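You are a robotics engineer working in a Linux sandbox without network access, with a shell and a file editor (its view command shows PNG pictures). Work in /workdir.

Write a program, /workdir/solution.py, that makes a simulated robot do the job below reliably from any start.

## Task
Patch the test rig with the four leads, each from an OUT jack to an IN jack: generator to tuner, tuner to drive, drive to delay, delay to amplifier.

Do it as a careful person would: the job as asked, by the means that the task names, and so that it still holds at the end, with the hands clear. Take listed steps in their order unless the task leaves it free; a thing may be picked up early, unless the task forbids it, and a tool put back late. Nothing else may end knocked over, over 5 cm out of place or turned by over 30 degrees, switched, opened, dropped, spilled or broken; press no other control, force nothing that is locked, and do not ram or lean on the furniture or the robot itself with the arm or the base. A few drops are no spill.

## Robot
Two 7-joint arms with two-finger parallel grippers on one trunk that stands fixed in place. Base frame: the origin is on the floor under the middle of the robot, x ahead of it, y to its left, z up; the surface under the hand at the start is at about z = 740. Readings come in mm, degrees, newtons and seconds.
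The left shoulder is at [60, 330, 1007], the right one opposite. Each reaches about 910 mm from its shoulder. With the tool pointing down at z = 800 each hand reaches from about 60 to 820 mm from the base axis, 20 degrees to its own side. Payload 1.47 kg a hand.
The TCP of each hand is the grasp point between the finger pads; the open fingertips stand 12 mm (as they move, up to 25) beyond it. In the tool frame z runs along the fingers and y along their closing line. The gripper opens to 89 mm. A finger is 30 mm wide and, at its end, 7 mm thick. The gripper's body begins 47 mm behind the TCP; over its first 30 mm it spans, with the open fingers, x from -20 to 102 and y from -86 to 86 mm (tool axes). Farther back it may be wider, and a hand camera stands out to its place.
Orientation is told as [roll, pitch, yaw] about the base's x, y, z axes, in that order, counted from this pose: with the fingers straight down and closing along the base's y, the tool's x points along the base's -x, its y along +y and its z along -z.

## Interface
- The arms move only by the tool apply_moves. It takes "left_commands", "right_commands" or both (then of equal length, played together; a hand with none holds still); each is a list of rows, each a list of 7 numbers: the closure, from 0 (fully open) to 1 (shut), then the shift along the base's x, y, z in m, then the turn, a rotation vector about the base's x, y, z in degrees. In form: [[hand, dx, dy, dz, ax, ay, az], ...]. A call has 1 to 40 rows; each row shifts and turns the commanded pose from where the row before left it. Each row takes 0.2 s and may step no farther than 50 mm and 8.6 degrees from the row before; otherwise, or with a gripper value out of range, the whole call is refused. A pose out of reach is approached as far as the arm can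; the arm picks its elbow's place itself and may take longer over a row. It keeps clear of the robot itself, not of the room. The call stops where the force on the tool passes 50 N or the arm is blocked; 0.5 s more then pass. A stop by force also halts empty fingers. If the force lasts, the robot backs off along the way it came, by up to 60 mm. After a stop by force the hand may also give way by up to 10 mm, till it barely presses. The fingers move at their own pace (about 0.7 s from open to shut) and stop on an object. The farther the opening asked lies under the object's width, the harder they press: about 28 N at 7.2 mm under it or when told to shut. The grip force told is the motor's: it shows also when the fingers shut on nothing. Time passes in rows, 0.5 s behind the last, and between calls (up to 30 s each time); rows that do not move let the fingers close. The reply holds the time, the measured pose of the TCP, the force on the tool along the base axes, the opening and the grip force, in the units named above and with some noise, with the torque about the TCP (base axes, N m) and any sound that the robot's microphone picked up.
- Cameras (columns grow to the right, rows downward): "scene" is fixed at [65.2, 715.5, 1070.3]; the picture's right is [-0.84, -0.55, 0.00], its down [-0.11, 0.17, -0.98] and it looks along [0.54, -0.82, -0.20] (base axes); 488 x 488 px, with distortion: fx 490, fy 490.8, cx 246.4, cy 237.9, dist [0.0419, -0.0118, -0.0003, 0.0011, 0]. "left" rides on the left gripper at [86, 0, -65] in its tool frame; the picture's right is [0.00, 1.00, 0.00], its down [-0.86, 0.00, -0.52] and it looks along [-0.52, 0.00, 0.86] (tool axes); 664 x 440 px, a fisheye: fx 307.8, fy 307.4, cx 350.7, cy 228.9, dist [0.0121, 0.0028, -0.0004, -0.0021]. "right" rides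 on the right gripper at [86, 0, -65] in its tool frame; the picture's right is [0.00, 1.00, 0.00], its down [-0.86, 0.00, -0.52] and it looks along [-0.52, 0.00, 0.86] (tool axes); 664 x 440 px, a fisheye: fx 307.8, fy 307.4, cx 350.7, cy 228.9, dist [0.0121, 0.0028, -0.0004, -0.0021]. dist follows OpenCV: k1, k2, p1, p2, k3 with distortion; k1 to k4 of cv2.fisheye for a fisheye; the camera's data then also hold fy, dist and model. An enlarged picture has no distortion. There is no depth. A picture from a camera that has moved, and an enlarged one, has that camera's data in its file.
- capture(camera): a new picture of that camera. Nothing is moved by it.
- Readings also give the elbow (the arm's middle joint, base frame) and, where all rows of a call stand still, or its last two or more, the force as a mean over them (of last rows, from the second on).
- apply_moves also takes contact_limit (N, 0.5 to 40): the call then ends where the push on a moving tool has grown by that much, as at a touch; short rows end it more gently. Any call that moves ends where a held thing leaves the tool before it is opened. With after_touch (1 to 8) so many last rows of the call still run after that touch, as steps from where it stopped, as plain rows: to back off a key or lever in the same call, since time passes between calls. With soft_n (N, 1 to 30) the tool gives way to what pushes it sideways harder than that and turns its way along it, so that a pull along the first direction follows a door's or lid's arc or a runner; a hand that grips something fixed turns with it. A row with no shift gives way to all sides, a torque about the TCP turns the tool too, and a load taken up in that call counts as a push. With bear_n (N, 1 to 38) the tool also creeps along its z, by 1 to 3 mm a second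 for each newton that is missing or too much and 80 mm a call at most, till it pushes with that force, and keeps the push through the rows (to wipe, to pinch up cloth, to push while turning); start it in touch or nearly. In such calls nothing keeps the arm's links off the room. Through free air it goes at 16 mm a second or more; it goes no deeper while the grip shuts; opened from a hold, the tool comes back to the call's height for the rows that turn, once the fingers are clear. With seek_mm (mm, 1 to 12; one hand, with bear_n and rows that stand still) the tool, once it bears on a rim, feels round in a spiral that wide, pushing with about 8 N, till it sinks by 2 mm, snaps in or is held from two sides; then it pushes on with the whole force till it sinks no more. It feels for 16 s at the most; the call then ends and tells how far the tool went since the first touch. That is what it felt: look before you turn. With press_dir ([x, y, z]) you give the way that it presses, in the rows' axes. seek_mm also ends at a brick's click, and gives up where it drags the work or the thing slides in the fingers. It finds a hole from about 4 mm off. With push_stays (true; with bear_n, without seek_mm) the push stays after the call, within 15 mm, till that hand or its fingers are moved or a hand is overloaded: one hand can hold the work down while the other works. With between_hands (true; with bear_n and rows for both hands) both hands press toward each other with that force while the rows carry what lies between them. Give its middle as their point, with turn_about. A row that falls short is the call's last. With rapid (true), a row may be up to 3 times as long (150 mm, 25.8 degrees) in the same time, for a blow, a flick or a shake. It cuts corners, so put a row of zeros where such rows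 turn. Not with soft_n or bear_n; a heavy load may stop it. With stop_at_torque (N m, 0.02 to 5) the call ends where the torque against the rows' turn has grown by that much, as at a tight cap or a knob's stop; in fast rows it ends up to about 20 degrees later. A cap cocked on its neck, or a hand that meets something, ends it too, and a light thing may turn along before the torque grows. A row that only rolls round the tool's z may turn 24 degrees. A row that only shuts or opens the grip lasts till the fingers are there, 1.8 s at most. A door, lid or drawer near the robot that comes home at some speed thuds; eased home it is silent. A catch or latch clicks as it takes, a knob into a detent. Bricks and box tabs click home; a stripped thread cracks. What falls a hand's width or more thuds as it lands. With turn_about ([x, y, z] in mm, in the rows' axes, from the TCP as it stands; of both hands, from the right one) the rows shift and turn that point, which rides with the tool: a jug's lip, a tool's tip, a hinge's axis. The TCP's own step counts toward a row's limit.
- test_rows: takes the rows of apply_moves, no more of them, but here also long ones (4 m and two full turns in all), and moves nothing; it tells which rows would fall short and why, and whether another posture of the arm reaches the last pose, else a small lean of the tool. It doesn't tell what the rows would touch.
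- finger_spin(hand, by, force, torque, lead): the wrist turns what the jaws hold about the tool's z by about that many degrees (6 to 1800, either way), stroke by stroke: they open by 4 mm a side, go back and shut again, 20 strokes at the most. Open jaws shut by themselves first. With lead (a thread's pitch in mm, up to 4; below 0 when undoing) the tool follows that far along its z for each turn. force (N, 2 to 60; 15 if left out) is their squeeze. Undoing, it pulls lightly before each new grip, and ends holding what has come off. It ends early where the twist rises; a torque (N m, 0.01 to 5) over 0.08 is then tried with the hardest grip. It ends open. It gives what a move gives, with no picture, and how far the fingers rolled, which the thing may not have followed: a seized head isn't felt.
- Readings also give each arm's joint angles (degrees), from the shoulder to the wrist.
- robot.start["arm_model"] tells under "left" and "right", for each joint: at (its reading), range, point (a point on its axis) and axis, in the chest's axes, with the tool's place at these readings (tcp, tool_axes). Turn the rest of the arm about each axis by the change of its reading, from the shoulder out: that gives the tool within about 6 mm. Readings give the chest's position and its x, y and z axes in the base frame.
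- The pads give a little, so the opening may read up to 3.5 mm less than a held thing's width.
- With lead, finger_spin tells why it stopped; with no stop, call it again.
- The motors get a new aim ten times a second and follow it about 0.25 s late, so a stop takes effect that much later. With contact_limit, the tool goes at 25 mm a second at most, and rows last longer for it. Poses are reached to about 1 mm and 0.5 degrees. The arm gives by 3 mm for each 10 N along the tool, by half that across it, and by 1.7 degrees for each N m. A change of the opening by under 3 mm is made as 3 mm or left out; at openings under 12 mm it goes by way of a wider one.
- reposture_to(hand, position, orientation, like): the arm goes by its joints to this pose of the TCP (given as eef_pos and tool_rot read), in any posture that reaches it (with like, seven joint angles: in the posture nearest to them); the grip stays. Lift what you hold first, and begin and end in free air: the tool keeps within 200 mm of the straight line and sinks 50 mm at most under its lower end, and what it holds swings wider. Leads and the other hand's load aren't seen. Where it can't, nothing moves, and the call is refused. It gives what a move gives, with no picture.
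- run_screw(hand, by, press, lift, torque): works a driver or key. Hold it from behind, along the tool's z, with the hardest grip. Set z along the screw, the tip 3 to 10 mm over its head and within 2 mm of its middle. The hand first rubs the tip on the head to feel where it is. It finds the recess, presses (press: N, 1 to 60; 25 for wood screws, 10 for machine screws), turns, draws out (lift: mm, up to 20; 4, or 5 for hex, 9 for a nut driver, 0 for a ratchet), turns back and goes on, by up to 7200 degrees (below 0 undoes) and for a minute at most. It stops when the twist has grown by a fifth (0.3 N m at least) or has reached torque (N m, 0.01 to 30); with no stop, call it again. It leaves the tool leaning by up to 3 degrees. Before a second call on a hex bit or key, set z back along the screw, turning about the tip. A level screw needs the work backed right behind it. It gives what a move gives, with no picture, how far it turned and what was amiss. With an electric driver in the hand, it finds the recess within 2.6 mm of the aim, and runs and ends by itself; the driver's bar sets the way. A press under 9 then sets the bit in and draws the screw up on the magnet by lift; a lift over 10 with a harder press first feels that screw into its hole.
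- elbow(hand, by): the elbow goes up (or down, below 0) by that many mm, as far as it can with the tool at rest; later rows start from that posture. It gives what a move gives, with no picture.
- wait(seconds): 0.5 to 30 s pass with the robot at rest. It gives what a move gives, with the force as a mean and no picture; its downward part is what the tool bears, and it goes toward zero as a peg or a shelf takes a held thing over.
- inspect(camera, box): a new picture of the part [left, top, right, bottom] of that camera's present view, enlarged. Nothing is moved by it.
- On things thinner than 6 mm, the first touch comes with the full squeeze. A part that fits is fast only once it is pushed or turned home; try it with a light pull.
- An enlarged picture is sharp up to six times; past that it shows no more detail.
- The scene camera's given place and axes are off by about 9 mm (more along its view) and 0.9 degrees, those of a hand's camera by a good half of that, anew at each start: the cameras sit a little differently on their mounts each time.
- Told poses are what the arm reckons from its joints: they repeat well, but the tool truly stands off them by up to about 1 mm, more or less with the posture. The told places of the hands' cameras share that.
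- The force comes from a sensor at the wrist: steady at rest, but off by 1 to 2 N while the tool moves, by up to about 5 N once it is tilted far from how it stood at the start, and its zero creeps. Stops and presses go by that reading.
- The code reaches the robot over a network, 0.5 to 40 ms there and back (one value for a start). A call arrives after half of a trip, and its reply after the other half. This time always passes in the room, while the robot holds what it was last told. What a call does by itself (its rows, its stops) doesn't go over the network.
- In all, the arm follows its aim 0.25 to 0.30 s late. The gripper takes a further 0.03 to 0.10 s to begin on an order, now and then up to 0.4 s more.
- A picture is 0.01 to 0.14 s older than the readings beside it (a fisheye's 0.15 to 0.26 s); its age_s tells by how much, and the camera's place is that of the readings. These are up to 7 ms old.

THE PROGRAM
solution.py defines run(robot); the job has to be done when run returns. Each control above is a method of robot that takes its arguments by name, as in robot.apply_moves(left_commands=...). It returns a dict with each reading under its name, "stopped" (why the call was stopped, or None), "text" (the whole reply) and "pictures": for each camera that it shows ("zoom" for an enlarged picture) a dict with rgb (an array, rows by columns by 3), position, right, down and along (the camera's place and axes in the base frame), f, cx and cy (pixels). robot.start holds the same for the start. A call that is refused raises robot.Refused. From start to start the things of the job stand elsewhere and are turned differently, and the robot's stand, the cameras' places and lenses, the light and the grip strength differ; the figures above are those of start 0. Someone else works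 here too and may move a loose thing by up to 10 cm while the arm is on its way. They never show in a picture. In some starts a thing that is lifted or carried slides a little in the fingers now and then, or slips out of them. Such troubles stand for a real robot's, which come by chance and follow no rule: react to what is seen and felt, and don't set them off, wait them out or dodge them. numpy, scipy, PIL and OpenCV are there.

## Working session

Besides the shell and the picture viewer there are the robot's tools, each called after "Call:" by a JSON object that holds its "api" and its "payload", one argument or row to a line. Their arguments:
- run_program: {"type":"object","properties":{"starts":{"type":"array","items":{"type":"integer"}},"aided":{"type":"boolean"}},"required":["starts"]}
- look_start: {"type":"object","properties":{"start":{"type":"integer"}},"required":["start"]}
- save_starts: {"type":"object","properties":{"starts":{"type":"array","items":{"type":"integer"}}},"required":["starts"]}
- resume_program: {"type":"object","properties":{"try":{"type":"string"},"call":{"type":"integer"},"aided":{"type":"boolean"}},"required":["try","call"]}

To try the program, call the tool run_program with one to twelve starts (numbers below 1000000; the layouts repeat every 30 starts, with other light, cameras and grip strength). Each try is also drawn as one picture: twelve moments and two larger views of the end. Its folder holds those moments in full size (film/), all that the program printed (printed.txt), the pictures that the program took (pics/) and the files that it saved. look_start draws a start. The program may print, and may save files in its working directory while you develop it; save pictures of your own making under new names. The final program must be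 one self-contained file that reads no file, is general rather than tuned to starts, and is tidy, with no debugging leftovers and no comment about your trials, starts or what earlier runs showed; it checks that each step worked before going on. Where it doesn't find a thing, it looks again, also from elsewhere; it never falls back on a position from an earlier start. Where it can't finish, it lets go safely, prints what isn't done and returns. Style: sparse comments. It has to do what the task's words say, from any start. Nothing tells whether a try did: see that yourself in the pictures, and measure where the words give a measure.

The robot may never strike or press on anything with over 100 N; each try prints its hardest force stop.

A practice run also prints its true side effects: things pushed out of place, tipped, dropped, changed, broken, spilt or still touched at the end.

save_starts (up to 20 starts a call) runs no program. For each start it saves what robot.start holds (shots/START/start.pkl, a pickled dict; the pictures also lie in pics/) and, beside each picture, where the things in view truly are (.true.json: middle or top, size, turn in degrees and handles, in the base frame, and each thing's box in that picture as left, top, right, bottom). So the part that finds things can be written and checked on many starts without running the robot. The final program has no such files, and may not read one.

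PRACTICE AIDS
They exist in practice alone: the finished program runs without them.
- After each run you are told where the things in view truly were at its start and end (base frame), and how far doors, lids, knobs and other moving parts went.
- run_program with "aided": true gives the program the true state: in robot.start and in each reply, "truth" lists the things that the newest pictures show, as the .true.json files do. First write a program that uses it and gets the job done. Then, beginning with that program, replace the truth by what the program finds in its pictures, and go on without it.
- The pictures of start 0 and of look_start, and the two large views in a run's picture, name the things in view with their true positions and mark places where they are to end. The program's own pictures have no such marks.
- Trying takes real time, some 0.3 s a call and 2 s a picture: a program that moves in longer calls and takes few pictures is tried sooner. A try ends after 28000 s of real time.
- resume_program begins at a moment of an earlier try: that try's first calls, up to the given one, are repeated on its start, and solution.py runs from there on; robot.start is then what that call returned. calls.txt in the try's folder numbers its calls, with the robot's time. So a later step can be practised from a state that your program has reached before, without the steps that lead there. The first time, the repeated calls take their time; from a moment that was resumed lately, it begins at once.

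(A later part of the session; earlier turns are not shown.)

```bash
cd /workdir && cat src/c_plugs.py src/d_held.py
```

```text
@dataclass(eq=False)
class Plug:
    colour: str
    centre: np.ndarray
    direction: np.ndarray

    @property
    def yaw(self):
        return np.degrees(np.arctan2(self.direction[1], self.direction[0]))

    @property
    def across(self):
        return unit(np.cross(UP, self.direction))

    def at(self, along, across=0.0):
        return self.centre + np.multiply.outer(along, self.direction) + np.multiply.outer(across, self.across)

    def moved(self, x):
        """Shifted along, across and up by x[:3] and turned to the side and up by x[3:], about the grasp."""
        up = np.cross(self.direction, self.across)
        grasp = self.at(GRASP_AT + x[0], x[1]) + x[2] * up
        direction = unit(self.direction + np.tan(np.radians(x[3])) * self.across + np.tan(np.radians(x[4])) * up)
        return Plug(self.colour, grasp - GRASP_AT * direction, direction)

    def outline(self, eye):
        """The barrel's sides, front rim and rear rim as strokes, running clockwise as the eye sees them."""
        side = unit(np.cross(eye - self.centre, self.direction))
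        top = np.cross(self.direction, side)
        along, arc = np.linspace(-24, 1, 14), np.radians(np.linspace(-65, 65, 14))[:, None]
        rim = np.cos(arc) * top - np.sin(arc) * side
        return np.array([self.at(along) + PLUG_RADIUS * side, self.at(BARREL_FRONT) + PLUG_RADIUS * rim,
                         self.at(along[::-1]) - PLUG_RADIUS * side, self.at(BARREL_REAR) + CONE_RADIUS * rim[::-1]])


def tint(rgb, colour=None):
    """How strongly each pixel shows a lead's colour, or any colour, from 0 to 1."""
    hue, saturation, value = cv2.split(cv2.cvtColor(rgb.astype(np.float32), cv2.COLOR_RGB2HSV))
    middle, spread, full = COLOURS.get(colour, (0, 999, 0.65))
    strength = np.clip(2 * saturation / full * value / (value + 6) - 0.65, 0, 1)
    return strength * np.clip(2.5 - 2 * np.abs(wrap(hue - middle)) / spread, 0, 1)


def fit_plug(views, guess, spread, reach=4.0):
    """Fits the barrel's outline to its colour's edges. Spread is how far each of the five
    freedoms of Plug.moved may be off. Gives the plug and the share of each stroke that fits."""
    images = [tint(cv2.GaussianBlur(view.rgb, (0, 0), 1.0), guess.colour) for view in views]
    x = np.zeros(5)
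    for search in (reach, reach / 2, 1.5, 1.0):
        steps, edges = np.arange(-search, search + 0.01, 0.1), []
        for view, image in zip(views, images):
            mm = view.mm_per_pixel(guess.centre)
            pixels = view.project(guess.moved(x).outline(view.position))
            normals = unit(np.gradient(pixels, axis=1)[..., ::-1] * [1, -1]).reshape(-1, 2) / mm
            lines = pixels.reshape(-1, 1, 2) + normals[:, None] * steps[:, None]
            index, slope = edge_index(-cv2.remap(image, lines.astype(np.float32), None, cv2.INTER_LINEAR), 2)
            edges.append((view, lines[:, 0] + 0.1 * index[:, None] * normals, normals * mm * mm, slope > 0.025))

        def misses(x):
            return np.concatenate([
                np.where(clear, ((view.project(guess.moved(x).outline(view.position)).reshape(-1, 2) - found) * normals).sum(1), 9)
                for view, found, normals, clear in edges])

        scale = 0.15 * search
        x = least_squares(lambda x: np.r_[np.sign(misses(x)) * np.sqrt(np.log1p((misses(x) / scale) ** 2)), x / spread],
                          x, diff_step=1e-3, x_scale=spread, max_nfev=15).x
    return guess.moved(x), (np.abs(misses(x)) < 0.5).reshape(len(views), 4, -1).mean(2)


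class Bench:
    """One picture laid flat on the bench at the height of a lying plug, a millimetre to a cell."""

    def __init__(self, view, rig):
        self.view, self.rig = view, rig
        self.origin = np.array([230.0, view.position[1] - 400, BENCH + PLUG_RADIUS])
        cells = self.origin + np.dstack([*np.indices((480, 800)), np.zeros((480, 800))])
        self.seen = view.shows(cells) & (rig.distance(cells) > BOARD_DEPTH)
        self.rgb = view.sample(cv2.GaussianBlur(view.rgb, (0, 0), 0.3 / view.mm_per_pixel(cells[240, 400]) + 0.01), cells)
        self.tints = {colour: tint(self.rgb, colour) * self.seen for colour in COLOURS}

    def read(self, image, points):
        cells = np.moveaxis((np.asarray(points) - self.origin)[..., :2], -1, 0)
        return ndimage.map_coordinates(image, cells, order=1, output=np.float32)

    def plugs(self, colour):
        """The loose plugs of a colour with their scores, best first."""
        own = self.tints[colour]
        value = self.rgb.max(2).astype(np.float32)
        dark = np.clip(2.2 - 3 * value / (cv2.medianBlur(self.rgb.max(2), 41) + 1.0), 0, 1)
        cells = 2 * np.argwhere(cv2.blur(own, (11, 11))[::2, ::2] > 0.6)
        if not len(cells):
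            return []
        middles = self.origin + np.c_[cells, np.zeros(len(cells))]
        parts = [(own, 1.0, range(-23, 2, 4), (-5, -4, 4, 5)), (own, -0.4, range(-23, 2, 6), (-10, 10)),
                 (own, -0.3, (7, 12, 17), (-3, 0, 3)), (own, -0.2, (-35, -33), (-4, 0, 4)),
                 (own, 0.25, (-42, -45, -48), (0,)), (dark, 0.25, (-35, -33), (-1, 1)), (dark, -0.15, (5, 7), (-4, 0, 4))]
        yaws = np.arange(-180, 180, 5.0)
        scores = np.zeros((len(yaws), len(middles)))
        for row, yaw in zip(scores, yaws):
            model = Plug(colour, -GRASP_AT * heading(yaw), heading(yaw))
            for image, weight, along, across in parts:
                spots = model.at(*np.reshape(np.meshgrid(along, across), (2, -1)))
                row += weight * self.read(image, middles[:, None] + spots).mean(1)
        found = []
        while scores.max() > 0.65 and len(found) < 4:
            k, i = np.unravel_index(scores.argmax(), scores.shape)
            plug = Plug(colour, middles[i] - GRASP_AT * heading(yaws[k]), heading(yaws[k]))
            found.append((plug, scores[k, i]))
            offsets = middles - middles[i]
            scores[:, (np.abs(offsets @ plug.direction) < 26) & (np.abs(offsets @ plug.across) < 11)] = 0
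        return found

    def cable(self, plug):
        """Points on the cable behind a plug, 4 mm apart."""
        points, yaw, turns = [plug.at(PLUG_TAIL)], plug.yaw + 180, np.arange(-30, 31, 3)
        while len(points) < 40:
            ways = np.array([heading(yaw + turn) for turn in turns])
            support = self.read(self.tints[plug.colour], points[-1] + ways[:, None] * np.arange(4, 15)[:, None]).mean(1)
            if support.max() < 0.2:
                break
            yaw += np.average(turns, weights=support ** 6)
            points.append(points[-1] + 4 * heading(yaw))
        return np.array(points)

    def clutter(self, plug, others):
        """Points of all that lies or hangs near the plug, its own cable aside."""
        cells = 2 * np.argwhere((tint(self.rgb) * self.seen)[::2, ::2] > 0.5)
        points = self.origin + np.c_[cells, np.zeros(len(cells))]
        foreign = sum(self.tints[c] for c in COLOURS if c != plug.colour)[tuple(cells.T)] > 0.5
        own = ((cdist(points, plug.at(np.arange(-34, PLUG_TIP, 2.0))).min(1) < 11)
               | (cdist(points, self.cable(plug)).min(1) < 6.5))
        along = np.arange(PLUG_TAIL, PLUG_TIP, 2.0)
        girth = np.where((along > BARREL_REAR) & (along < PLUG_SHOULDER), PLUG_RADIUS + 3, 3)
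        bodies = [other.at(along, side * girth) for other in others for side in (-1, 1)
                  if other.colour != plug.colour or np.linalg.norm(other.centre - plug.centre) > 12]
        points = np.concatenate([points[foreign | ~own], *bodies])
        return points[np.linalg.norm(points - plug.centre, axis=1) < 230]


def room(clutter, point, yaw, half_length=FINGER_HALF_WIDTH + 2):
    """How far to either side of a stretch on the bench nothing lies."""
    offsets = clutter - point
    beside = np.abs(offsets @ heading(yaw)) < half_length
    return np.abs(offsets[beside] @ heading(yaw + 90)).min(initial=40.0)


def held_outline():
    """Strokes of a plug's edges as seen from behind and above: along, across and up in mm."""
    def arc(along, radius, span=60):
        angles = np.radians(np.linspace(-span, span, 10))
        return np.c_[np.full(10, along), radius * np.sin(angles), radius * np.cos(angles)]

    def sides(first, last):
        return [np.linspace([first[0], side * first[1], 0], [last[0], side * last[1], 0], 10) for side in (-1, 1)]

    return np.array([arc(PLUG_TAIL, CABLE_RADIUS), arc(BARREL_REAR, CONE_RADIUS), arc(BARREL_FRONT, PLUG_RADIUS),
                     arc(PLUG_SHOULDER, PLUG_RADIUS), arc(PLUG_TIP - 1, 2.6, 50),
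                     *sides((-37, 3.0), (-31, 3.7)), *sides((-29, 5.2), (-26, 6.6)),
                     *sides((22, PIN_RADIUS), (35, PIN_RADIUS))])


def match_outline(view, guess, spread):
    """Searches for the pose near the guess whose outline lies best on edges; gives it with its score."""
    mm = view.mm_per_pixel(guess.centre)
    frame = np.array([guess.direction, guess.across, np.cross(guess.direction, guess.across)])
    model = held_outline() - [GRASP_AT, 0, 0]

    def drawn(poses):
        turns = Rotation.from_euler("yz", poses[:, [4, 3]] * [-1, 1], degrees=True).as_matrix()
        return view.project(guess.at(GRASP_AT) + (model.reshape(-1, 3) @ turns.transpose(0, 2, 1) + poses[:, None, :3]) @ frame)

    pixels = drawn(np.zeros((1, 5)))
    normals = unit(np.gradient(pixels.reshape(len(model), -1, 2), axis=1).reshape(-1, 2)[:, ::-1] * [-1, 1])
    bins = np.round(np.arctan2(normals[:, 1], normals[:, 0]) * 8 / np.pi).astype(int) % 8
    shifts = mm * ((drawn(np.eye(5)) - pixels) * normals).sum(2)
    image = cv2.GaussianBlur(np.log(view.rgb.astype(np.float32) + 20), (0, 0), 0.15 / mm)
    dv, du = np.gradient(image, mm, axis=(0, 1))
    slopes = [np.linalg.norm(du * np.cos(a) + dv * np.sin(a), axis=2) for a in np.arange(8) * np.pi / 8]
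    edges = [(slope / (slope + 0.6)).astype(np.float32) for slope in slopes]
    random = np.random.default_rng(0)
    poses = random.normal(size=(int(1500 * spread[4]) + 2000, 5)) * spread
    for blur, keep in ((0.45, 400), (0.35, 150), (0.25, 60), (0.15, 30), (0.1, 20), (0.07, 10)):
        maps = np.array([cv2.GaussianBlur(edge, (0, 0), blur / mm) for edge in edges])
        u, v = np.moveaxis(np.clip(drawn(poses).round().astype(int), 0, np.array(image.shape[1::-1]) - 1), -1, 0)
        scores = maps[bins, v, u].mean(1) - 0.004 * ((poses / spread) ** 2).sum(1)
        best = poses[np.argsort(-scores)[:keep]]
        steps = np.linalg.inv(5 * shifts @ shifts.T / len(bins) / blur ** 2 + np.diag(9 / spread ** 2))
        poses = np.r_[best, np.repeat(best, 3000 // keep, 0) + random.multivariate_normal(np.zeros(5), steps, 3000 // keep * keep)]
    return guess.moved(best.mean(0)), scores.max()


def see_held(hand, held, view):
    return held
```

```bash
cd /workdir && cat src/e_job.py
```

```text
@dataclass
class Grasp:
    """Fingers round a point of something that lies on the bench."""
    point: np.ndarray
    yaw: float
    pitch: float
    opening: float

    @property
    def angles(self):
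        return 0.0, self.pitch, self.yaw

    @property
    def place(self):
        """The TCP with the fingertips on the bench."""
        lean = np.radians(abs(self.pitch))
        height = BENCH + FINGER_LENGTH * np.cos(lean) + FINGER_HALF_WIDTH * np.sin(lean)
        down = tool_axes(self.angles)[:, 2]
        return self.point + down * (height - self.point[2]) / down[2]

    def pose(self, above=0.0):
        return self.place + above * UP, self.angles

    def fits(self, clutter):
        return room(clutter, self.point, self.yaw) >= self.opening / 2 + FINGER_ROOM


class Patcher:
    def __init__(self, hands, links):
        self.hands, self.links = hands, links
        self.jacks = [jack for link in links for jack in link]
        self.amplifier = links[-1][1]
        self.snags = dict.fromkeys(COLOURS, 0)
        self.random = np.random.default_rng(0)

    def use(self, hand):
        for other in self.hands:
            if other is not hand:
                other.park()

    def by_nearness(self, y):
        return sorted(self.hands, key=lambda hand: -hand.side * y)

    def clears_rig(self, rig, place, angles):
        """Whether fingers, body and front box of the gripper keep off the board, pedals and amplifier."""
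        points = place + GRIPPER_CORNERS @ tool_axes(angles).T
        height = points[:, 2] - BENCH
        top = np.where(points[:, 1] < self.amplifier.y + 40, AMPLIFIER_HEIGHT, PEDAL_HEIGHT)
        return np.all((height > top) | (rig.distance(points) > np.where(height < 30, BOARD_DEPTH + 3, 5)))

    # Looking and choosing

    def overview(self, shift):
        """The loose plugs, each with the clutter round it."""
        sightings = []
        for hand in self.hands:
            self.use(hand)
            hand.travel([540 + shift[0], (140 + shift[1]) * hand.side, BENCH + 260], (0, 10, 0))
            bench = Bench(hand.look(), hand.rig)
            for colour in COLOURS:
                sightings += [(score - abs(plug.centre[1] - bench.view.position[1]) / 800, plug, bench)
                              for plug, score in bench.plugs(colour)]
        loose = {}
        for _, plug, bench in sorted(sightings, key=lambda s: -s[0]):
            kin = [other for other in loose if other.colour == plug.colour]
            seated = sum(jack.colour == plug.colour for jack in self.jacks)
            if len(kin) + seated < 2 and all(np.linalg.norm(other.centre - plug.centre) > 13 for other in kin):
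                loose[plug] = bench
        return {plug: bench.clutter(plug, loose) for plug, bench in loose.items()}

    def assign(self, loose):
        """Each lead's link: the one it has begun, or else one near where it lies."""
        links = {jack.colour: link for link in self.links for jack in link if jack.colour}
        fresh = [colour for colour in COLOURS if colour not in links and any(p.colour == colour for p in loose)]
        free = [link for link in self.links if not any(jack.colour for jack in link)]
        if fresh and free:
            lead_y = [[np.mean([p.centre[1] for p in loose if p.colour == colour])] for colour in fresh]
            link_y = [[np.mean([jack.y for jack in link])] for link in free]
            for i, k in zip(*linear_sum_assignment(cdist(lead_y, link_y, "sqeuclidean"))):
                links[fresh[i]] = free[k]
        return links

    def choose(self, loose):
        """The plug and jack to join next, or None."""
        blocked = {plug: not Grasp(plug.at(GRASP_AT), plug.yaw, PITCH, PLUG_OPENING).fits(clutter)
                   for plug, clutter in loose.items()}
        options = []
        for colour, link in self.assign(loose).items():
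            plugs = sorted((p for p in loose if p.colour == colour), key=lambda p: p.centre[1])
            jacks = sorted((jack for jack in link if not jack.colour), key=lambda jack: jack.y)
            low, high = sorted(jack.y for jack in link)
            covered = sum(low - 25 < p.centre[1] < high + 25 for p in loose if p.colour != colour)
            pairs = zip(plugs, jacks) if len(plugs) == len(jacks) else itertools.product(plugs, jacks)
            for plug, jack in pairs:
                cost = 100 * blocked[plug] + 40 * self.snags[colour]
                if len(jacks) == 2:
                    inward = (jack.y - plug.centre[1]) * (1 if jack is jacks[0] else -1)
                    cost += 110 + 20 * covered + 30 * sum(blocked[p] for p in plugs) + 0.5 * np.clip(inward, 0, 100)
                options.append((cost, plug, jack))
        return min(options, key=lambda option: option[0])[1:] if options else None

    def study(self, rough):
        """A close look from above; gives the plug, the picture and the clutter."""
        hand = self.by_nearness(rough.centre[1])[0]
        self.use(hand)
        hand.opening = FULL_OPENING
        hand.travel([np.clip(rough.centre[0] + 10, 380, 600), rough.centre[1], BENCH + 200], (0, 10, 0))
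        bench = Bench(hand.zoom(rough.at(-40.0), 160), hand.rig)
        plugs = [plug for colour in COLOURS for plug, _ in bench.plugs(colour)]
        near = [p for p in plugs if p.colour == rough.colour and np.linalg.norm(p.centre - rough.centre) < 25]
        if not near:
            raise Setback(f"the {rough.colour} plug is no longer where it was")
        plug = min(near, key=lambda p: np.linalg.norm(p.centre - rough.centre))
        plug = fit_plug([bench.view], plug, LYING)[0]
        return plug, bench, bench.clutter(plug, plugs)

    # Taking and putting down

    def grip(self, hand, grasp, thickness):
        """Feels down to the bench and shuts."""
        hand.move(*grasp.pose(hand.position[2] - grasp.place[2]), step=10)
        hand.feel(grasp.place - 2 * UP, 3)
        if hand.position[2] > grasp.place[2] + 2.5:
            raise Setback("something is under the fingers")
        hand.move([*grasp.place[:2], hand.position[2] + 0.6], step=2)
        hand.set_opening(0)
        if not thickness[0] < hand.width < thickness[1]:
            raise Setback(f"the fingers shut to {hand.width:.1f} mm")

    def pick(self, hand, plug, grasp):
        """Takes the plug by its barrel; gives it in the tool frame."""
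        hand.opening = grasp.opening
        hand.travel(*grasp.pose(HOVER))
        seen, fits = fit_plug([hand.zoom(plug.at(GRASP_AT), 80)], plug, LYING, reach=6.0)
        if fits.mean() < 0.6:
            raise Setback(f"the {plug.colour} plug is not clearly in sight")
        grasp.point, grasp.yaw = seen.at(GRASP_AT), grasp.yaw + np.clip(wrap(seen.yaw - plug.yaw), -3, 3)
        self.grip(hand, grasp, (11.5, 15.5))
        centre = hand.axes.T @ (grasp.point - GRASP_AT * heading(grasp.yaw) - hand.position)
        direction = hand.axes.T @ heading(grasp.yaw)
        return Plug(plug.colour, centre * [1, 0, 1], unit(direction * [1, 0, 1]))

    def let_go(self, hand):
        """Lowers what the hand holds onto the bench, opens and rises."""
        if hand.opening == 0 and hand.width > 2:
            short = 90 - hand.rig.distance(hand.position)
            if short > 0 and hand.position[2] > BENCH + 45:
                hand.feel(hand.position - short * hand.rig.normal, 15, step=5)
            hand.feel(np.array([*hand.position[:2], BENCH + FINGER_LENGTH + 3]), 3, step=3)
        if hand.position[2] < CLEAR_HEIGHT - 5 or hand.opening == 0:
            hand.set_opening(max(hand.opening, hand.width + 8) if hand.opening == 0 else hand.opening)
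        hand.rise(CLEAR_HEIGHT)

    def cable_grasp(self, hand, plug, bench, clutter):
        """The place nearest behind the plug where this hand can take the cable, or None."""
        cable, options = bench.cable(plug), []
        for k in range(5, len(cable) - 3):
            point = bench.view.hit(bench.view.project(cable[k]), (BENCH + CABLE_RADIUS) * UP, UP)
            way = cable[k - 3] - cable[k + 3]
            for askew in (0, 20):
                yaw = hand.unwound(np.degrees(np.arctan2(way[1], way[0])) + askew * hand.side)
                grasp = Grasp(point, yaw, 0.0, CABLE_OPENING + 0.5 * askew)
                lack = max(grasp.opening / 2 + FINGER_ROOM - room(clutter, point, yaw), 0)
                if self.clears_rig(hand.rig, *grasp.pose()):
                    options.append((20 * lack + 4 * k + 2 * askew + self.random.uniform(0, 1 + 25 * self.snags[plug.colour]), grasp))
        for _, grasp in sorted(options, key=lambda option: option[0])[:25]:
            if hand.reaches([grasp.pose(CLEAR_HEIGHT - BENCH), grasp.pose()]):
                return grasp
        return None

    def free_place(self, hand, plug, grasp, clutter, jack):
        """Where to draw the cable so that the plug, trailing behind, comes to lie clear."""
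        length = np.linalg.norm(plug.at(GRASP_AT) - grasp.point)
        before = cdist(clutter, plug.at(np.arange(-30, 30, 5.0))).min(1, initial=99) > 12
        options = []
        for back, aside in itertools.product(range(20, 141, 15), range(-120, 121, 15)):
            goal = grasp.point - back * hand.rig.normal + aside * np.cross(UP, hand.rig.normal)
            track = [plug.at(GRASP_AT)]
            for point in np.linspace(grasp.point, goal, 12)[1:]:
                way = unit((track[-1] - point) * [1, 1, 0])
                track.append(point + length * way)
            yaw = np.degrees(np.arctan2(way[1], way[0]))
            swept = np.count_nonzero(cdist(clutter[before], track).min(1, initial=99) < 12)
            cost = (4 * max(30 - room(clutter, track[-1], yaw, 28), 0) + 0.1 * np.hypot(back, aside) + 0.3 * min(swept, 60)
                    + 0.7 * max(abs(yaw) - 20, 0) + 0.3 * max(abs(track[-1][1] - jack.y) - 130, 0)
                    + self.random.uniform(0, 1 + 8 * self.snags[plug.colour]))
            if goal[0] > 360 and self.amplifier.y - 120 < goal[1] < max(self.jacks[0].y + 50, grasp.point[1]):
                options.append((cost, Grasp(goal, grasp.yaw + wrap(yaw - grasp.yaw), 0.0, 0.0)))
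        for _, goal in sorted(options, key=lambda option: option[0])[:25]:
            if hand.reaches([grasp.pose(CLEAR_HEIGHT - BENCH), grasp.pose(), goal.pose()]):
                return goal
        return None

    def draw_clear(self, hand, plug, bench, clutter, jack):
        """Draws a plug that cannot be taken as it lies to a free place, by its cable."""
        grasp = self.cable_grasp(hand, plug, bench, clutter)
        goal = grasp and self.free_place(hand, plug, grasp, clutter, jack)
        if not goal:
            raise Setback(f"the {hand.name} hand finds no hold on the {plug.colour} lead")
        hand.opening = grasp.opening
        hand.travel(*grasp.pose(HOVER))
        view = hand.zoom(grasp.point, 60)
        aside = np.arange(-7, 7.1, 0.25)
        strip = Plug(plug.colour, grasp.point, heading(grasp.yaw)).at(*np.meshgrid(np.arange(-5.0, 6), aside))
        profile = view.sample(tint(view.rgb, plug.colour), strip).mean(1)
        if profile.max() < 0.4:
            raise Setback(f"the {plug.colour} cable is no longer where it was")
        grasp.point = grasp.point + np.average(aside, weights=profile ** 2) * heading(grasp.yaw + 90)
        self.grip(hand, grasp, (0.8, 15.5))
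        hand.follow([grasp.pose(8), goal.pose(8), goal.pose(2)], step=5, contact_limit=CARRY_FORCE)
        self.let_go(hand)

    # Plugging in

    def aim(self, hand, held, point):
        """The pose that puts the held plug's tip on the point, square to the rig."""
        x, y, z = held.direction
        angles = (0.0, np.degrees(np.arctan2(-z, -x)), hand.rig.yaw - np.degrees(np.arcsin(y)))
        return point - tool_axes(angles) @ (held.centre + PLUG_TIP * held.direction), angles

    def route(self, hand, held, jack, start, angles, draw_back):
        """The way from the bench over the other plugs to just before the jack."""
        normal = hand.rig.normal
        before, square = self.aim(hand, held, hand.rig.at(jack.y) - 15 * normal)
        over = before - 12 * normal + 38 * UP
        drawn = start - draw_back * heading(angles[2]) + 6 * UP
        lifted = np.array([min(drawn[0] - 8, over[0] - 5), drawn[1], over[2]])
        return [(drawn, angles), (lifted, angles), (over, square), (before, square)]

    def push(self, hand, held, force, **options):
        """Bears on the plug along the jack's axis; tells whether it snapped in."""
        tip = hand.axes @ (held.centre + PLUG_TIP * held.direction)
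        hand.play(hand.still(5), bear_n=force, press_dir=hand.rig.normal.tolist(), turn_about=tip.tolist(), **options)
        return any(line.startswith("heard") and "snap" in line for line in hand.reply["text"].splitlines())

    def insert(self, hand, held, jack):
        """Tells whether the plug was heard to snap home."""
        normal = hand.rig.normal
        for seek in (4, 6, 9):
            hole = hand.rig.at(jack.y)
            view = hand.zoom(hole - 35 * normal, 80)
            held = see_held(hand, held, view)
            seen = fit_hole(view, hole, normal)
            hole = hole if seen is None else seen
            hand.move(*self.aim(hand, held, hole - 6 * normal), step=5)
            tip = held.centre + PLUG_TIP * held.direction
            hand.move(hole - 4 * normal - hand.axes @ tip, step=5)
            hand.feel(hand.position + 11 * normal, 5, step=1)
            snapped = self.push(hand, held, 30, seek_mm=seek)
            depth = -hand.rig.distance(hand.position + hand.axes @ tip)
            if hand.width < 10:
                raise Setback(f"the {held.colour} plug left the fingers")
            if snapped or depth > 15:
                jack.colour = held.colour
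                return snapped or self.push(hand, held, 38)
            hand.move(hand.position - (depth + 10) * normal, step=5)
            hand.move(*self.aim(hand, held, hole - 15 * normal), step=5)
        raise Setback(f"the {held.colour} plug did not find the {jack.name} jack")

    def gap(self, hand, jack):
        """How far the plug stands out from home, or None where none is in the jack."""
        normal, hole = hand.rig.normal, hand.rig.at(jack.y)
        hand.travel(hole - 50 * normal + 105 * UP, (0, PITCH, hand.rig.yaw))
        view = hand.zoom(hole - 30 * normal, 75)
        fitted = [fit_plug([view], Plug(jack.colour, hole - (PLUG_SHOULDER + out) * normal, normal), SEATED)
                  for out in (0, 7, 14, 21)]
        plug, fits = max(fitted, key=lambda fit: fit[1].mean())
        return hand.rig.distance(plug.at(PLUG_SHOULDER)) if fits.mean() > 0.55 else None

    def release(self, hand):
        hand.set_opening(26)
        hand.follow([(hand.position - 14 * hand.rig.normal + 75 * UP, None)], step=15)

    def pitch_for(self, jack):
        return AMPLIFIER_PITCH if jack is self.amplifier else PITCH

    def press_home(self, hand, jack, gap):
        """Takes a plug that stands in its jack anew and pushes it with the full force."""
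        normal = hand.rig.normal
        direction = tool_axes((0, self.pitch_for(jack), 0)).T @ heading(0)
        held = Plug(jack.colour, np.array([0, 0, 17.0]) + 16 * direction, direction)
        place, angles = self.aim(hand, held, hand.rig.at(jack.y) + (PLUG_TIP - PLUG_SHOULDER - gap) * normal)
        hand.opening = 26
        hand.travel(place - 10 * normal + 45 * UP, angles)
        if hand.feel(place, 4):
            raise Setback(f"something is in the way at the {jack.name} jack")
        hand.set_opening(0)
        snapped = self.push(hand, held, 38)
        self.release(hand)
        return snapped

    def confirm(self, hand, jack, snapped):
        """Looks whether the plug is home, and presses it home if not."""
        for pressed in range(3):
            gap = self.gap(hand, jack)
            if gap is None:
                colour, jack.colour = jack.colour, None
                raise Setback(f"the {colour} plug is not in the {jack.name} jack")
            if gap < 2.2 and (snapped or pressed):
                jack.home = True
                return
            snapped = self.press_home(hand, jack, gap)
        raise Setback(f"the plug does not go home in the {jack.name} jack")

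    def plug_grasp(self, hand, plug, jack):
        """A grasp from which this hand can bring the plug to the jack, or None."""
        for askew in (0, 8):
            yaw = hand.unwound(plug.yaw + askew * hand.side)
            grasp = Grasp(plug.at(GRASP_AT), yaw, self.pitch_for(jack), PLUG_OPENING + 0.55 * askew)
            home = hand.rig.at(jack.y) - 20 * hand.rig.normal + 20 * UP
            spare = (grasp.place, (0, grasp.pitch, yaw - 3 * hand.side))
            if (abs(yaw) < 150 and self.clears_rig(hand.rig, *grasp.pose())
                    and hand.reaches([grasp.pose(CLEAR_HEIGHT - BENCH), spare, (home, (0, grasp.pitch, hand.rig.yaw))])):
                return grasp
        return None

    def connect(self, rough, jack):
        """Brings the plug into the jack, or first to a place where it can be taken."""
        plug, bench, clutter = self.study(rough)
        for hand in self.by_nearness((plug.centre[1] + jack.y) / 2):
            self.use(hand)
            grasp = self.plug_grasp(hand, plug, jack)
            if grasp:
                break
        if grasp is None or not grasp.fits(clutter) or self.snags[plug.colour] % 3 == 2:
            self.snags[plug.colour] += self.snags[plug.colour] % 3 == 2
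            hand = self.by_nearness(plug.centre[1])[0]
            self.use(hand)
            self.draw_clear(hand, plug, bench, clutter, jack)
            return
        held = self.pick(hand, plug, grasp)
        crossed = room(clutter, plug.at(22.0), plug.yaw) < 8
        hand.follow(self.route(hand, held, jack, hand.position, grasp.angles, 45 if crossed else 0), 5, contact_limit=CARRY_FORCE)
        snapped = self.insert(hand, held, jack)
        self.release(hand)
        self.confirm(hand, jack, snapped)
        self.snags[plug.colour] = 0

    def step(self):
        """Does the next thing that is left to do."""
        for jack in self.jacks:
            if jack.colour and not jack.home:
                hand = self.by_nearness(jack.y)[0]
                self.use(hand)
                self.confirm(hand, jack, False)
        for shift in ((0, 0), (-110, 60), (30, -90), (-40, 160)):
            choice = self.choose(self.overview(shift))
            if choice:
                try:
                    return self.connect(*choice)
                except Setback:
                    self.snags[choice[0].colour] += 1
                    raise
        raise Setback("no loose plug is in sight")

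    def inspect_all(self):
        for jack in sorted(self.jacks, key=lambda jack: jack.y):
            hand = self.by_nearness(jack.y)[0]
            self.use(hand)
            self.confirm(hand, jack, True)

    def work(self):
        for _ in range(24):
            try:
                if not all(jack.home for jack in self.jacks):
                    self.step()
                else:
                    self.inspect_all()
                    return
            except Setback as setback:
                print("Trying again:", setback)
                for hand in self.hands:
                    self.let_go(hand)


def run(robot):
    hands = [Hand(robot, "right"), Hand(robot, "left")]
    for hand in hands:
        hand.park()
    patcher = Patcher(hands, survey(hands))
    patcher.work()
    for hand in hands:
        hand.park()
    print("Not done:", [jack.name for jack in patcher.jacks if not jack.home])
```

```bash
cd /workdir && cat dev/hooks.py dev/exp3.py dev/tr.sh dev/lg.py dev/ld.py dev/t8.py
```

```text
# ---- dev hooks ----
import pickle, sys, time, traceback
_F=open('trace.txt','w') if __name__!='solution' or True else None
def print(*a):
    import builtins; builtins.print(*a,file=_F,flush=True)
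    if str(a[0]).startswith(('Not done','real','All')): builtins.print(*a)
LOG=[]; TRUTH=[None]; SPY=[None]; HANDS=[]
np.set_printoptions(precision=1,suppress=True,linewidth=200)
def _caller():
    f=sys._getframe(2)
    while f and f.f_code.co_name in('look','zoom','g','w','play','follow','move','feel','travel','rise','<listcomp>'): f=f.f_back
    return f.f_code.co_name
class Spy:
    def __init__(s,r): s.r=r; s.start=r.start; s.Refused=r.Refused; s.n=0; s.last=r.start
    def __getattr__(s,k):
        f=getattr(s.r,k)
        def g(**a):
            o=f(**a); s.n+=1
            if k in('capture','inspect'):
                TRUTH[0]=o.get('truth'); pic=dict(list(o['pictures'].values())[0])
                png=cv2.imencode('.png',pic.pop('rgb'),[cv2.IMWRITE_PNG_COMPRESSION,1])[1]
                LOG.append(dict(n=s.n,tag=_caller(),hand=a['camera'],pic=pic,png=png,truth=o.get('truth'),read={k:v for k,v in s.last.items() if k not in('pictures','truth','arm_model')}))
            elif k!='test_rows':
                s.last=o; h='left' if 'left_commands' in a else 'right'
                ex=[l[:90].replace('the ','') for l in o['text'].split('\n') if not l.startswith(('left_','right_','time','chest','left joints','right joints','stops so far'))]
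                if ex: print(f'  [{s.n}]',_caller(),h[0],np.array(o[h+'_eef_pos']),np.array(o[h+'_tool_rot']),'F',np.array(o[h+'_force']),'w',o[h+'_grip_width'],ex)
            return o
        return g
def _fmt(a):
    if isinstance(a,Plug): return f'{a.colour}{a.centre}y{a.yaw:.0f}' if a.centre[2]>100 else f'held{a.centre}{np.degrees(a.direction)}'
    if isinstance(a,Hand): return a.name[0]
    if isinstance(a,Jack): return f'{a.name}@{a.y:.0f}'
    if isinstance(a,Grasp): return f'G{a.point}y{a.yaw:.0f}o{a.opening:.0f}'
    if isinstance(a,(tuple,list)): return '('+' '.join(_fmt(x) for x in a)+')'
    if isinstance(a,dict): return ' '.join(f'{k.colour[0]}{k.centre[:2].round().astype(int)}y{k.yaw:.0f}r{room(v,k.at(GRASP_AT),k.yaw):.0f}' for k,v in sorted(a.items(),key=lambda kv:kv[0].centre[1]))
    if isinstance(a,(float,np.floating)): return f'{a:.1f}'
    if isinstance(a,(bool,np.bool_,int,str)) or a is None: return str(a)
    return '.'
def _trace(owner,name,args=True):
    f=getattr(owner,name) if owner else globals()[name]
    def w(*a,**k):
        r=f(*a,**k); print(f'[{SPY[0].n}]',name,*([_fmt(x) for x in a[1:]] if args else []),'->',_fmt(r)); return r
    setattr(owner,name,w) if owner else globals().__setitem__(name,w)
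for _n in('overview','choose','study','cable_grasp','free_place','pick','insert','gap','press_home'): _trace(Patcher,_n,_n in('gap','press_home'))
_sh=see_held
def see_held(hand,held,view):
    LOG[-1]['held']=(held.colour,held.centre,held.direction)
    T=[t for t in TRUTH[0] or [] if t['name']==held.colour+' plug']; tip=lambda p:p.centre+38*p.direction
    if T:
        t=min(T,key=lambda t:np.linalg.norm(np.array(t['centre'])-hand.position-hand.axes@held.centre))
        d=heading(t['yaw']+90,90-t['tilt']); tt=np.array(t['centre'])+38*d
        print('   true-nominal tip',tt-hand.position-hand.axes@tip(held),'yaw',t['yaw']+90,'tilt',t['tilt'],'w',hand.width)
    r=_sh(hand,held,view)
    if r is not held: print('   seen-nominal tip',hand.axes@(tip(r)-tip(held)),'dir',np.degrees(hand.axes@r.direction)[1:])
    return r
_hi=Hand.__init__
def _init(s,*a): _hi(s,*a); HANDS.append(s)
Hand.__init__=_init
_run=run
def run(robot):
    SPY[0]=Spy(robot); t0=time.time()
    try: _run(SPY[0])
    finally:
        print('real',round(time.time()-t0),'calls',SPY[0].n)
        pickle.dump(dict(log=LOG,mount={h.name:h.mount for h in HANDS},rig={h.name:(h.rig.x,h.rig.slope,h.rig.z) for h in HANDS if h.rig}),open('log.pkl','wb'))
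np.set_printoptions(precision=2,suppress=True,linewidth=200)
class R:
    def __init__(s,r): s.r=r; s.start=dict(r.start,pictures={'left':None,'right':None})
    def __getattr__(s,k): return getattr(s.r,k)
def run(robot):
    h=Hand(R(robot),'right'); h.opening=0; n=np.array([1.,0,0])
    h.play(h.still(3)); print(h.reply['text'])
    tip=np.array([-11.5,0,24])+38*np.array([-.985,0,.174])
    F0,T0=h.reading('force'),h.reading('wrist_torque')
    h.feel(h.position+11*n,5,step=1)
    for i in range(40):
        F,T=h.reading('force')-F0,h.reading('wrist_torque')-T0
        r=h.axes@tip; Fa=(F@n)*n; Fu=F-Fa; Tu=T-np.cross(r/1000,Fa)
        print(i,'tip',h.position+r,'ang',h.angles,'F',F,'Tu',Tu,[l for l in h.reply['text'].split('\n') if l.startswith('heard')])
        if 'snap' in h.reply['text'] or F@n<-38: break
        adv=2.0 if np.linalg.norm(Fu)<3 else 0.5
        d=adv*n+Fu*[0,.15,.3]; th=1.7*Tu
        h.play([[1.0,*(d/1000).tolist(),*th.tolist()]]+h.still(3))
    for i in range(4):
        h.play([[1.0,.001,0,0,0,0,0]]+h.still(3)); print(h.position+h.axes@tip,h.reading('force')-F0)
#!/bin/sh
# condensed trace
grep -v "grip [lr] .*force on tool changed\|study ->\|pick ->\|insert -> True" runs/$1/trace.txt | sed "s/stopped in row//; s/ (\(left\|right\) hand)//; s/it sank and bears again.*/sank/; s/\(left\|right\) tool went since first touch/went/; s/  */ /g; s/ 746.9//g; s/force on tool changed by as much as was asked/TOUCH/" | cut -c1-${2:-190}
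import pickle, cv2, numpy as np, sys
def load(run):
    d=pickle.load(open(f'/workdir/runs/{run}/log.pkl','rb'))
    for e in d['log']: e['pic']['rgb']=cv2.imdecode(e['png'],1)
    return d
def mont(ims,cols,h,out='/workdir/dev/v.png',labels=None):
    o=[]
    for i,im in enumerate(ims):
        s=h/im.shape[0]; im=cv2.resize(np.ascontiguousarray(im[:,:,::-1]),(int(im.shape[1]*s),h),interpolation=cv2.INTER_AREA if s<1 else cv2.INTER_CUBIC)
        if labels: cv2.putText(im,str(labels[i]),(3,14),0,0.5,(0,255,255),1)
        o.append(im)
    rows=[np.hstack(o[i:i+cols]) for i in range(0,len(o),cols)]; W=max(r.shape[1] for r in rows)
    cv2.imwrite(out,np.vstack([np.pad(r,((0,0),(0,W-r.shape[1]),(0,0))) for r in rows]))
if __name__=='__main__':
    # lg.py run tags cols h [slice]
    d=load(sys.argv[1]); E=[e for e in d['log'] if e['tag'] in sys.argv[2].split(',')]
    if len(sys.argv)>5: E=eval('E['+sys.argv[5]+']')
    mont([e['pic']['rgb'] for e in E],int(sys.argv[3]),int(sys.argv[4]),labels=[f"{e['n']} {e['tag']}" for e in E])
import sys,time,pickle; sys.path.insert(0,'/workdir/dev')
import lg,glob
for f in sorted(glob.glob('/workdir/src/[a-e]_*.py')): exec(compile(open(f).read(),f,'exec'))
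np.set_printoptions(precision=1,suppress=True,linewidth=200)
def tplugs(truth,col=None):
    return [Plug(t['name'].split()[0],np.array(t['centre']),heading(t['yaw']+90,90-t['tilt'])) for t in truth if t['name'].endswith('plug') and (col is None or t['name'].startswith(col))]
def diff(p,t):
    o=p.centre-t.centre; return np.array([o@t.direction,o@t.across,o[2],wrap(p.yaw-t.yaw),np.degrees(np.arcsin(p.direction[2])-np.arcsin(t.direction[2]))])
exec(open('/workdir/dev/ld.py').read())
ims=[];R=[]
TIGHT=np.array([1.,.6,.5,1.5,.7]); WIDE=np.array([3,.7,2.5,2,5.])
for run in sys.argv[1].split(','):
    d=lg.load(run); sh={3:50,15:-100}.get(int(run.split('start')[1])%30,0)
    for e in d['log']:
        if 'held' not in e: continue
        v=View(e['pic'],d['mount'][e['hand']]); h=e['hand']; P=np.array(e['read'][h+'_eef_pos']); A=tool_axes(e['read'][h+'_tool_rot'])
        g=Plug(e['held'][0],P+A@e['held'][1],A@e['held'][2]); t=min(tplugs(e['truth'],g.colour),key=lambda t:np.linalg.norm(t.centre-g.centre))
        t0=time.time(); p,s=match_outline(v,g,TIGHT); p2,s2=match_outline(v,g,WIDE); t1=time.time()-t0
        g3=g.moved([2,0,3,0,6]); p3,s3=match_outline(v,g3,WIDE)
        rig=Rig(*d['rig'][h]); J=rig.at(g.centre[1]); ho=fit_hole(v,J,rig.normal); ho=J if ho is None else ho
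        ty=np.array([220,130,90,22,-18,-86,-126,-208])+sh; th=np.array([700,ty[np.abs(ty-J[1]).argmin()],788]); tr=t.at(38)-th
        er=[q.at(38)-ho-tr for q in(g,p,p2,p3)]; R.append(er)
        if len(sys.argv)>2 or np.abs(np.array(er)[1:,1:]).max()>1.6: print(run[4:],e['n'],h[0],g.colour[0],'N',er[0],'T',er[1],f'{s:.2f}','W',er[2],f'{s2:.2f}','off',er[3],f'{s3:.2f}','tilt',90-np.degrees(np.arcsin(t.direction[2])),'Wrise %.1f'%np.degrees(np.arcsin(p2.direction[2])),t.centre-g.centre,p2.centre-g.centre)
        im=v.rgb.copy(); fr=np.array([p2.direction,p2.across,np.cross(p2.direction,p2.across)])
        for u in v.project(p2.centre+held_outline()@fr).reshape(-1,2): cv2.circle(im,tuple(u.astype(int)),2,(0,255,255),-1)
        if s2-s>.07: ims.append(im[:500,150:-150])
with np.printoptions(precision=2): print(t1,'\n',np.median(R,0),'\n',1.48*np.median(np.abs(R-np.median(R,0)),0))
if ims: lg.mont(ims[:12],6,420)
```

```bash
cd /workdir && sh dev/tr.sh 014_start3 170 | head -90; nproc; free -g | head -2; ls runs | tail -8
```

```text
[31] overview -> p[ 514 -125]y-10r30 p[524 -54]y-5r23 g[618 -34]y15r40 g[600 32]y10r40 y[604 102]y0r40 y[600 173]y5r35 r[624 214]y-10r33 r[638 282]y-10r40
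[31] choose -> (purple[ 513.8 -125.5]y-10 amplifier IN@-157)
 true-nominal tip [-2.1 -1.2 -0.1] yaw 0.0 tilt 90 w 14.0
 [48] push r [ 677.1 -156.4 810.9] [ -0.8 -20.9 0.5] F [-1.4 0.2 0.3] w 14.0 ['went: [20.1, 0.5, -1.6]', 'heard: snap', ' 5: sank
[52] gap r amplifier IN@-157 -> -0.9
[57] overview -> p[535 -44]y65r9 g[618 -34]y15r40 g[600 32]y10r40 y[604 102]y0r40 y[600 173]y5r35 r[626 214]y-10r34 r[638 282]y-10r40
[57] choose -> (purple[535.1 -44.2]y65 delay OUT@-75)
[62] cable_grasp -> G[ 497.1 -113.6 742.3]y58o14
[63] free_place -> G[447.4 -8.5 742.3]y-27o0
 [71] let_go r [447.7 -7.9 770. ] [ 0.2 -0.1 -26.6] F [ 1.7 -1.4 0.8] w 4.0 [' 1: TOUCH; ']
[78] overview -> p[544 -49]y15r12 g[620 -33]y15r40 g[604 35]y15r40 y[602 102]y0r40 y[598 173]y5r35 r[624 214]y-10r34 r[638 280]y-10r40
[78] choose -> (purple[543.6 -49.5]y15 delay OUT@-75)
[83] cable_grasp -> G[486.7 -61.5 742.3]y-0o14
[84] free_place -> G[451.8 -16.4 742.3]y-31o0
 [92] let_go r [452.2 -16.2 769.9] [ 0. 0. -30.3] F [ 0.4 -0.6 2. ] w 3.6 [' 1: TOUCH; ']
[99] overview -> p[512 -68]y170r9 g[624 -38]y0r22 g[602 33]y5r40 y[604 102]y0r40 y[600 173]y5r35 r[626 214]y-10r34 r[638 282]y-10r40
[99] choose -> (purple[512.2 -68.2]y170 delay OUT@-75)
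[104] cable_grasp -> G[574.1 -79. 742.3]y-187o14
[105] free_place -> G[ 433.9 -153.6 742.3]y-318o0
 [112] draw_clear r [ 497.9 -124.4 777. ] [-1. 0.3 97.1] F [ 2.5 -0.1 0.1] w 3.6 [' 23: TOUCH; the']
Trying again: the right hand did not get to [ 434. -154. 767.]: 23: the force on the tool changed by as much as was asked; the commanded pose now lies on the row's line, 
[120] overview -> p[497 -63]y140r9 g[620 -40]y-5r40 g[602 32]y-5r40 y[602 101]y0r40 y[600 173]y5r35 r[624 213]y-10r33 r[638 281]y-10r40
[120] choose -> (yellow[602. 101.5]y0 tuner OUT@30)
 true-nominal tip [2.6 1.5 0.2] yaw 0.0 tilt 90 w 14.0
 [136] push l [678. 30.7 810.3] [ 0.9 -4.9 -0.3] F [-0.3 -0.3 -0.2] w 14.0 ['went: [22.9, 0.1, 3.5]', 'heard: snap', ' 5: sank
[140] gap l tuner OUT@30 -> 0.6
[146] overview -> p[496 -66]y145r10 g[620 -40]y-5r40 g[602 33]y-5r23 y[601 174]y40r40 r[626 212]y-10r12 r[638 280]y-10r40
[146] choose -> (yellow[601.2 173.6]y40 drive IN@178)
 true-nominal tip [2.8 2.3 0.6] yaw 1.0 tilt 90 w 13.7
 [161] push l [674.6 179. 808.7] [ 0.1 -8.5 -0.2] F [-1.5 0.4 0.6] w 13.7 ['went: [18.3, -0.1, 0.2]', 'heard: snap', ' 5: sank
[165] gap l drive IN@178 -> -0.2
[171] overview -> p[499 -64]y140r8 g[622 -40]y-5r40 g[608 35]y0r14 r[626 213]y-10r32 r[638 281]y-10r40
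[171] choose -> (red[625.8 212.9]y-10 tuner IN@70)
 true-nominal tip [ 2.2 1.6 -0.1] yaw 0.0 tilt 90 w 14.0
 [187] push l [672.9 74.7 819.8] [-1.1 -8.3 0. ] F [ 0.4 0.2 -0.7] w 0.0 ['went: [19.7, 4.4, 12.7]', ' 5: held thing left tool; commanded pose is now ']
Trying again: the red plug left the fingers
[195] overview -> p[497 -63]y140r9 g[620 -40]y-5r40 g[606 33]y0r14 r[663 56]y-155r12 r[636 274]y45r40
[195] choose -> (purple[496.8 -63.1]y140 delay OUT@-75)
[201] cable_grasp -> G[ 546. -103.5 742.3]y-219o14
[202] free_place -> G[ 405.9 -133.1 742.3]y-334o0
 [209] draw_clear r [ 496.2 -116.3 776.1] [-0.8 0.1 94.5] F [1.5 0. 0.1] w 4.0 [' 16: TOUCH; the']
Trying again: the right hand did not get to [ 406. -133. 767.]: 16: the force on the tool changed by as much as was asked; the commanded pose now lies on the row's line, 
[217] overview -> p[500 -59]y135r8 g[620 -39]y-5r40 g[606 34]y0r14 r[666 65]y150r12 r[636 274]y45r40
[217] choose -> (purple[499.5 -59.2]y135 delay OUT@-75)
[223] cable_grasp -> G[ 553. -111.4 742.3]y-217o14
[224] free_place -> G[ 427.9 -156. 742.3]y-316o0
Trying again: something is under the fingers
[235] overview -> p[500 -59]y135r10 g[620 -39]y-5r40 g[606 34]y0r14 r[636 273]y45r40
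[235] choose -> (red[636.5 273.4]y45 tuner IN@70)
 [246] connect l [623.6 71.7 817.6] [ 0. -10. -0.3] F [-1.9 0.2 0.9] w 13.7 [' 24: TOUCH; ']
Trying again: the left hand did not get to [629. 70. 807.]: 24: the force on the tool changed by as much as was asked; the commanded pose now lies on the row's line, as f
 [248] let_go l [608.8 71.7 816.9] [ 0. -10.1 -0.3] F [ 0.4 0.2 -0.5] w 13.7 [' 2: TOUCH; c']
[256] overview -> p[500 -60]y135r8 g[620 -40]y-5r40 g[606 33]y0r14 r[640 120]y10r40
[256] choose -> (green[620. -39.7]y-5 delay IN@-36)
 true-nominal tip [ 0.7 -0.2 0.5] yaw 0.0 tilt 90 w 14.0
 [272] push r [677.2 -34.7 808.6] [-1.6 -7.2 0. ] F [-0.6 0.4 0.5] w 14.0 ['went: [18.3, 0.8, 0.8]', 'heard: snap', ' 5: sank
[276] gap r delay IN@-36 -> 1.4
[281] overview -> p[488 -80]y145r21 g[614 40]y15r10 r[682 91]y-80r14 r[640 120]y10r40
[281] choose -> (green[613.6 40.1]y15 drive OUT@138)
Trying again: the green plug is no longer where it was
[289] overview -> p[489 -79]y140r11 g[614 40]y15r8 r[666 57]y-150r12 r[640 118]y5r40
[289] choose -> (green[613.6 39.9]y15 drive OUT@138)
[293] cable_grasp -> G[568. 28.2 742.3]y11o14
[294] free_place -> G[517.9 -46.7 742.3]y49o0
Trying again: something is under the fingers
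[306] overview -> p[489 -79]y140r11 g[628 36]y15r10 r[681 91]y-85r12 r[642 120]y5r40
[306] choose -> (green[627.6 35.9]y15 drive OUT@138)
Trying again: the green plug is no longer where it was
[314] overview -> p[489 -79]y140r11 g[628 36]y15r10 r[664 65]y150r16 r[642 122]y10r34
[314] choose -> (green[627.6 36.4]y15 drive OUT@138)
[318] cable_grasp -> G[564.5 22.1 742.3]y5o14
[319] free_place -> G[439.4 -37.7 742.3]y24o0
[335] overview -> p[488 -81]y145r26 g[476 28]y80r40 r[644 121]y5r40
[335] choose -> (green[476.1 27.7]y80 drive OUT@138)
 true-nominal tip [2.4 1.9 0.4] yaw 1.0 tilt 90 w 14.0
 [352] push l [675.1 139.2 809.2] [ 0.1 -8.2 -0.7] F [-0.2 0.8 -0.3] w 14.0 ['went: [17.6, 0.4, 0.4]', 'heard: snap', ' 5: sank
[356] gap l drive OUT@138 -> 0.0
[362] overview -> p[492 -83]y145r40 r[644 120]y5r17
[362] choose -> (purple[492.2 -83.4]y145 delay OUT@-75)
 true-nominal tip [2.9 1. 0.4] yaw 0.0 tilt 90 w 14.0
 [380] push l [674.9 -77.9 808.2] [ 1.9 -7.6 0.3] F [-1.9 0.7 0.7] w 14.0 ['went: [19.8, -1.7, 0.0]', 'heard: snap', ' 5: sank
[384] gap l delay OUT@-75 -> 0.2
[390] overview -> r[644 122]y5r15
[390] choose -> (red[644. 121.9]y5 tuner IN@70)
[394] cable_grasp -> G[495.6 101.3 742.3]y39o14
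[395] free_place -> G[370.7 206.4 742.3]y-24o0
 [402] draw_clear l [457.5 137. 776.8] [-0.7 -0.7 16.8] F [ 3.9 -1.1 -0.3] w 3.6 [' 15: TOUCH; ']
Trying again: the left hand did not get to [371. 206. 767.]: 15: the force on the tool changed by as much as was asked; the commanded pose now lies on the row's line, as 
 [406] park l [464.1 184.3 906.2] [-2. -2.6 15.3] F [ 1.2 1.6 -1.1] w 17.6 ['stops so far: 1, hardest at 59 N', ' 3: force on tool passed its limit at 59 N (readings']
Trying again: the left hand did not get to [ 420. 350. 1000.]: 3: the force on the tool passed its limit at 59 N (the readings are from after the stop); the commanded pos
2
               total        used        free      shared  buff/cache   available
Mem:               3           0           3           0           0           3
011_start5
012_start0
013_start0
014_start12
014_start15
014_start3
014_start5
015_start15
```

```bash
cd /workdir && python3 dev/lg.py 014_start3 study 4 420 "0:8"
```

```text
(no output)
```

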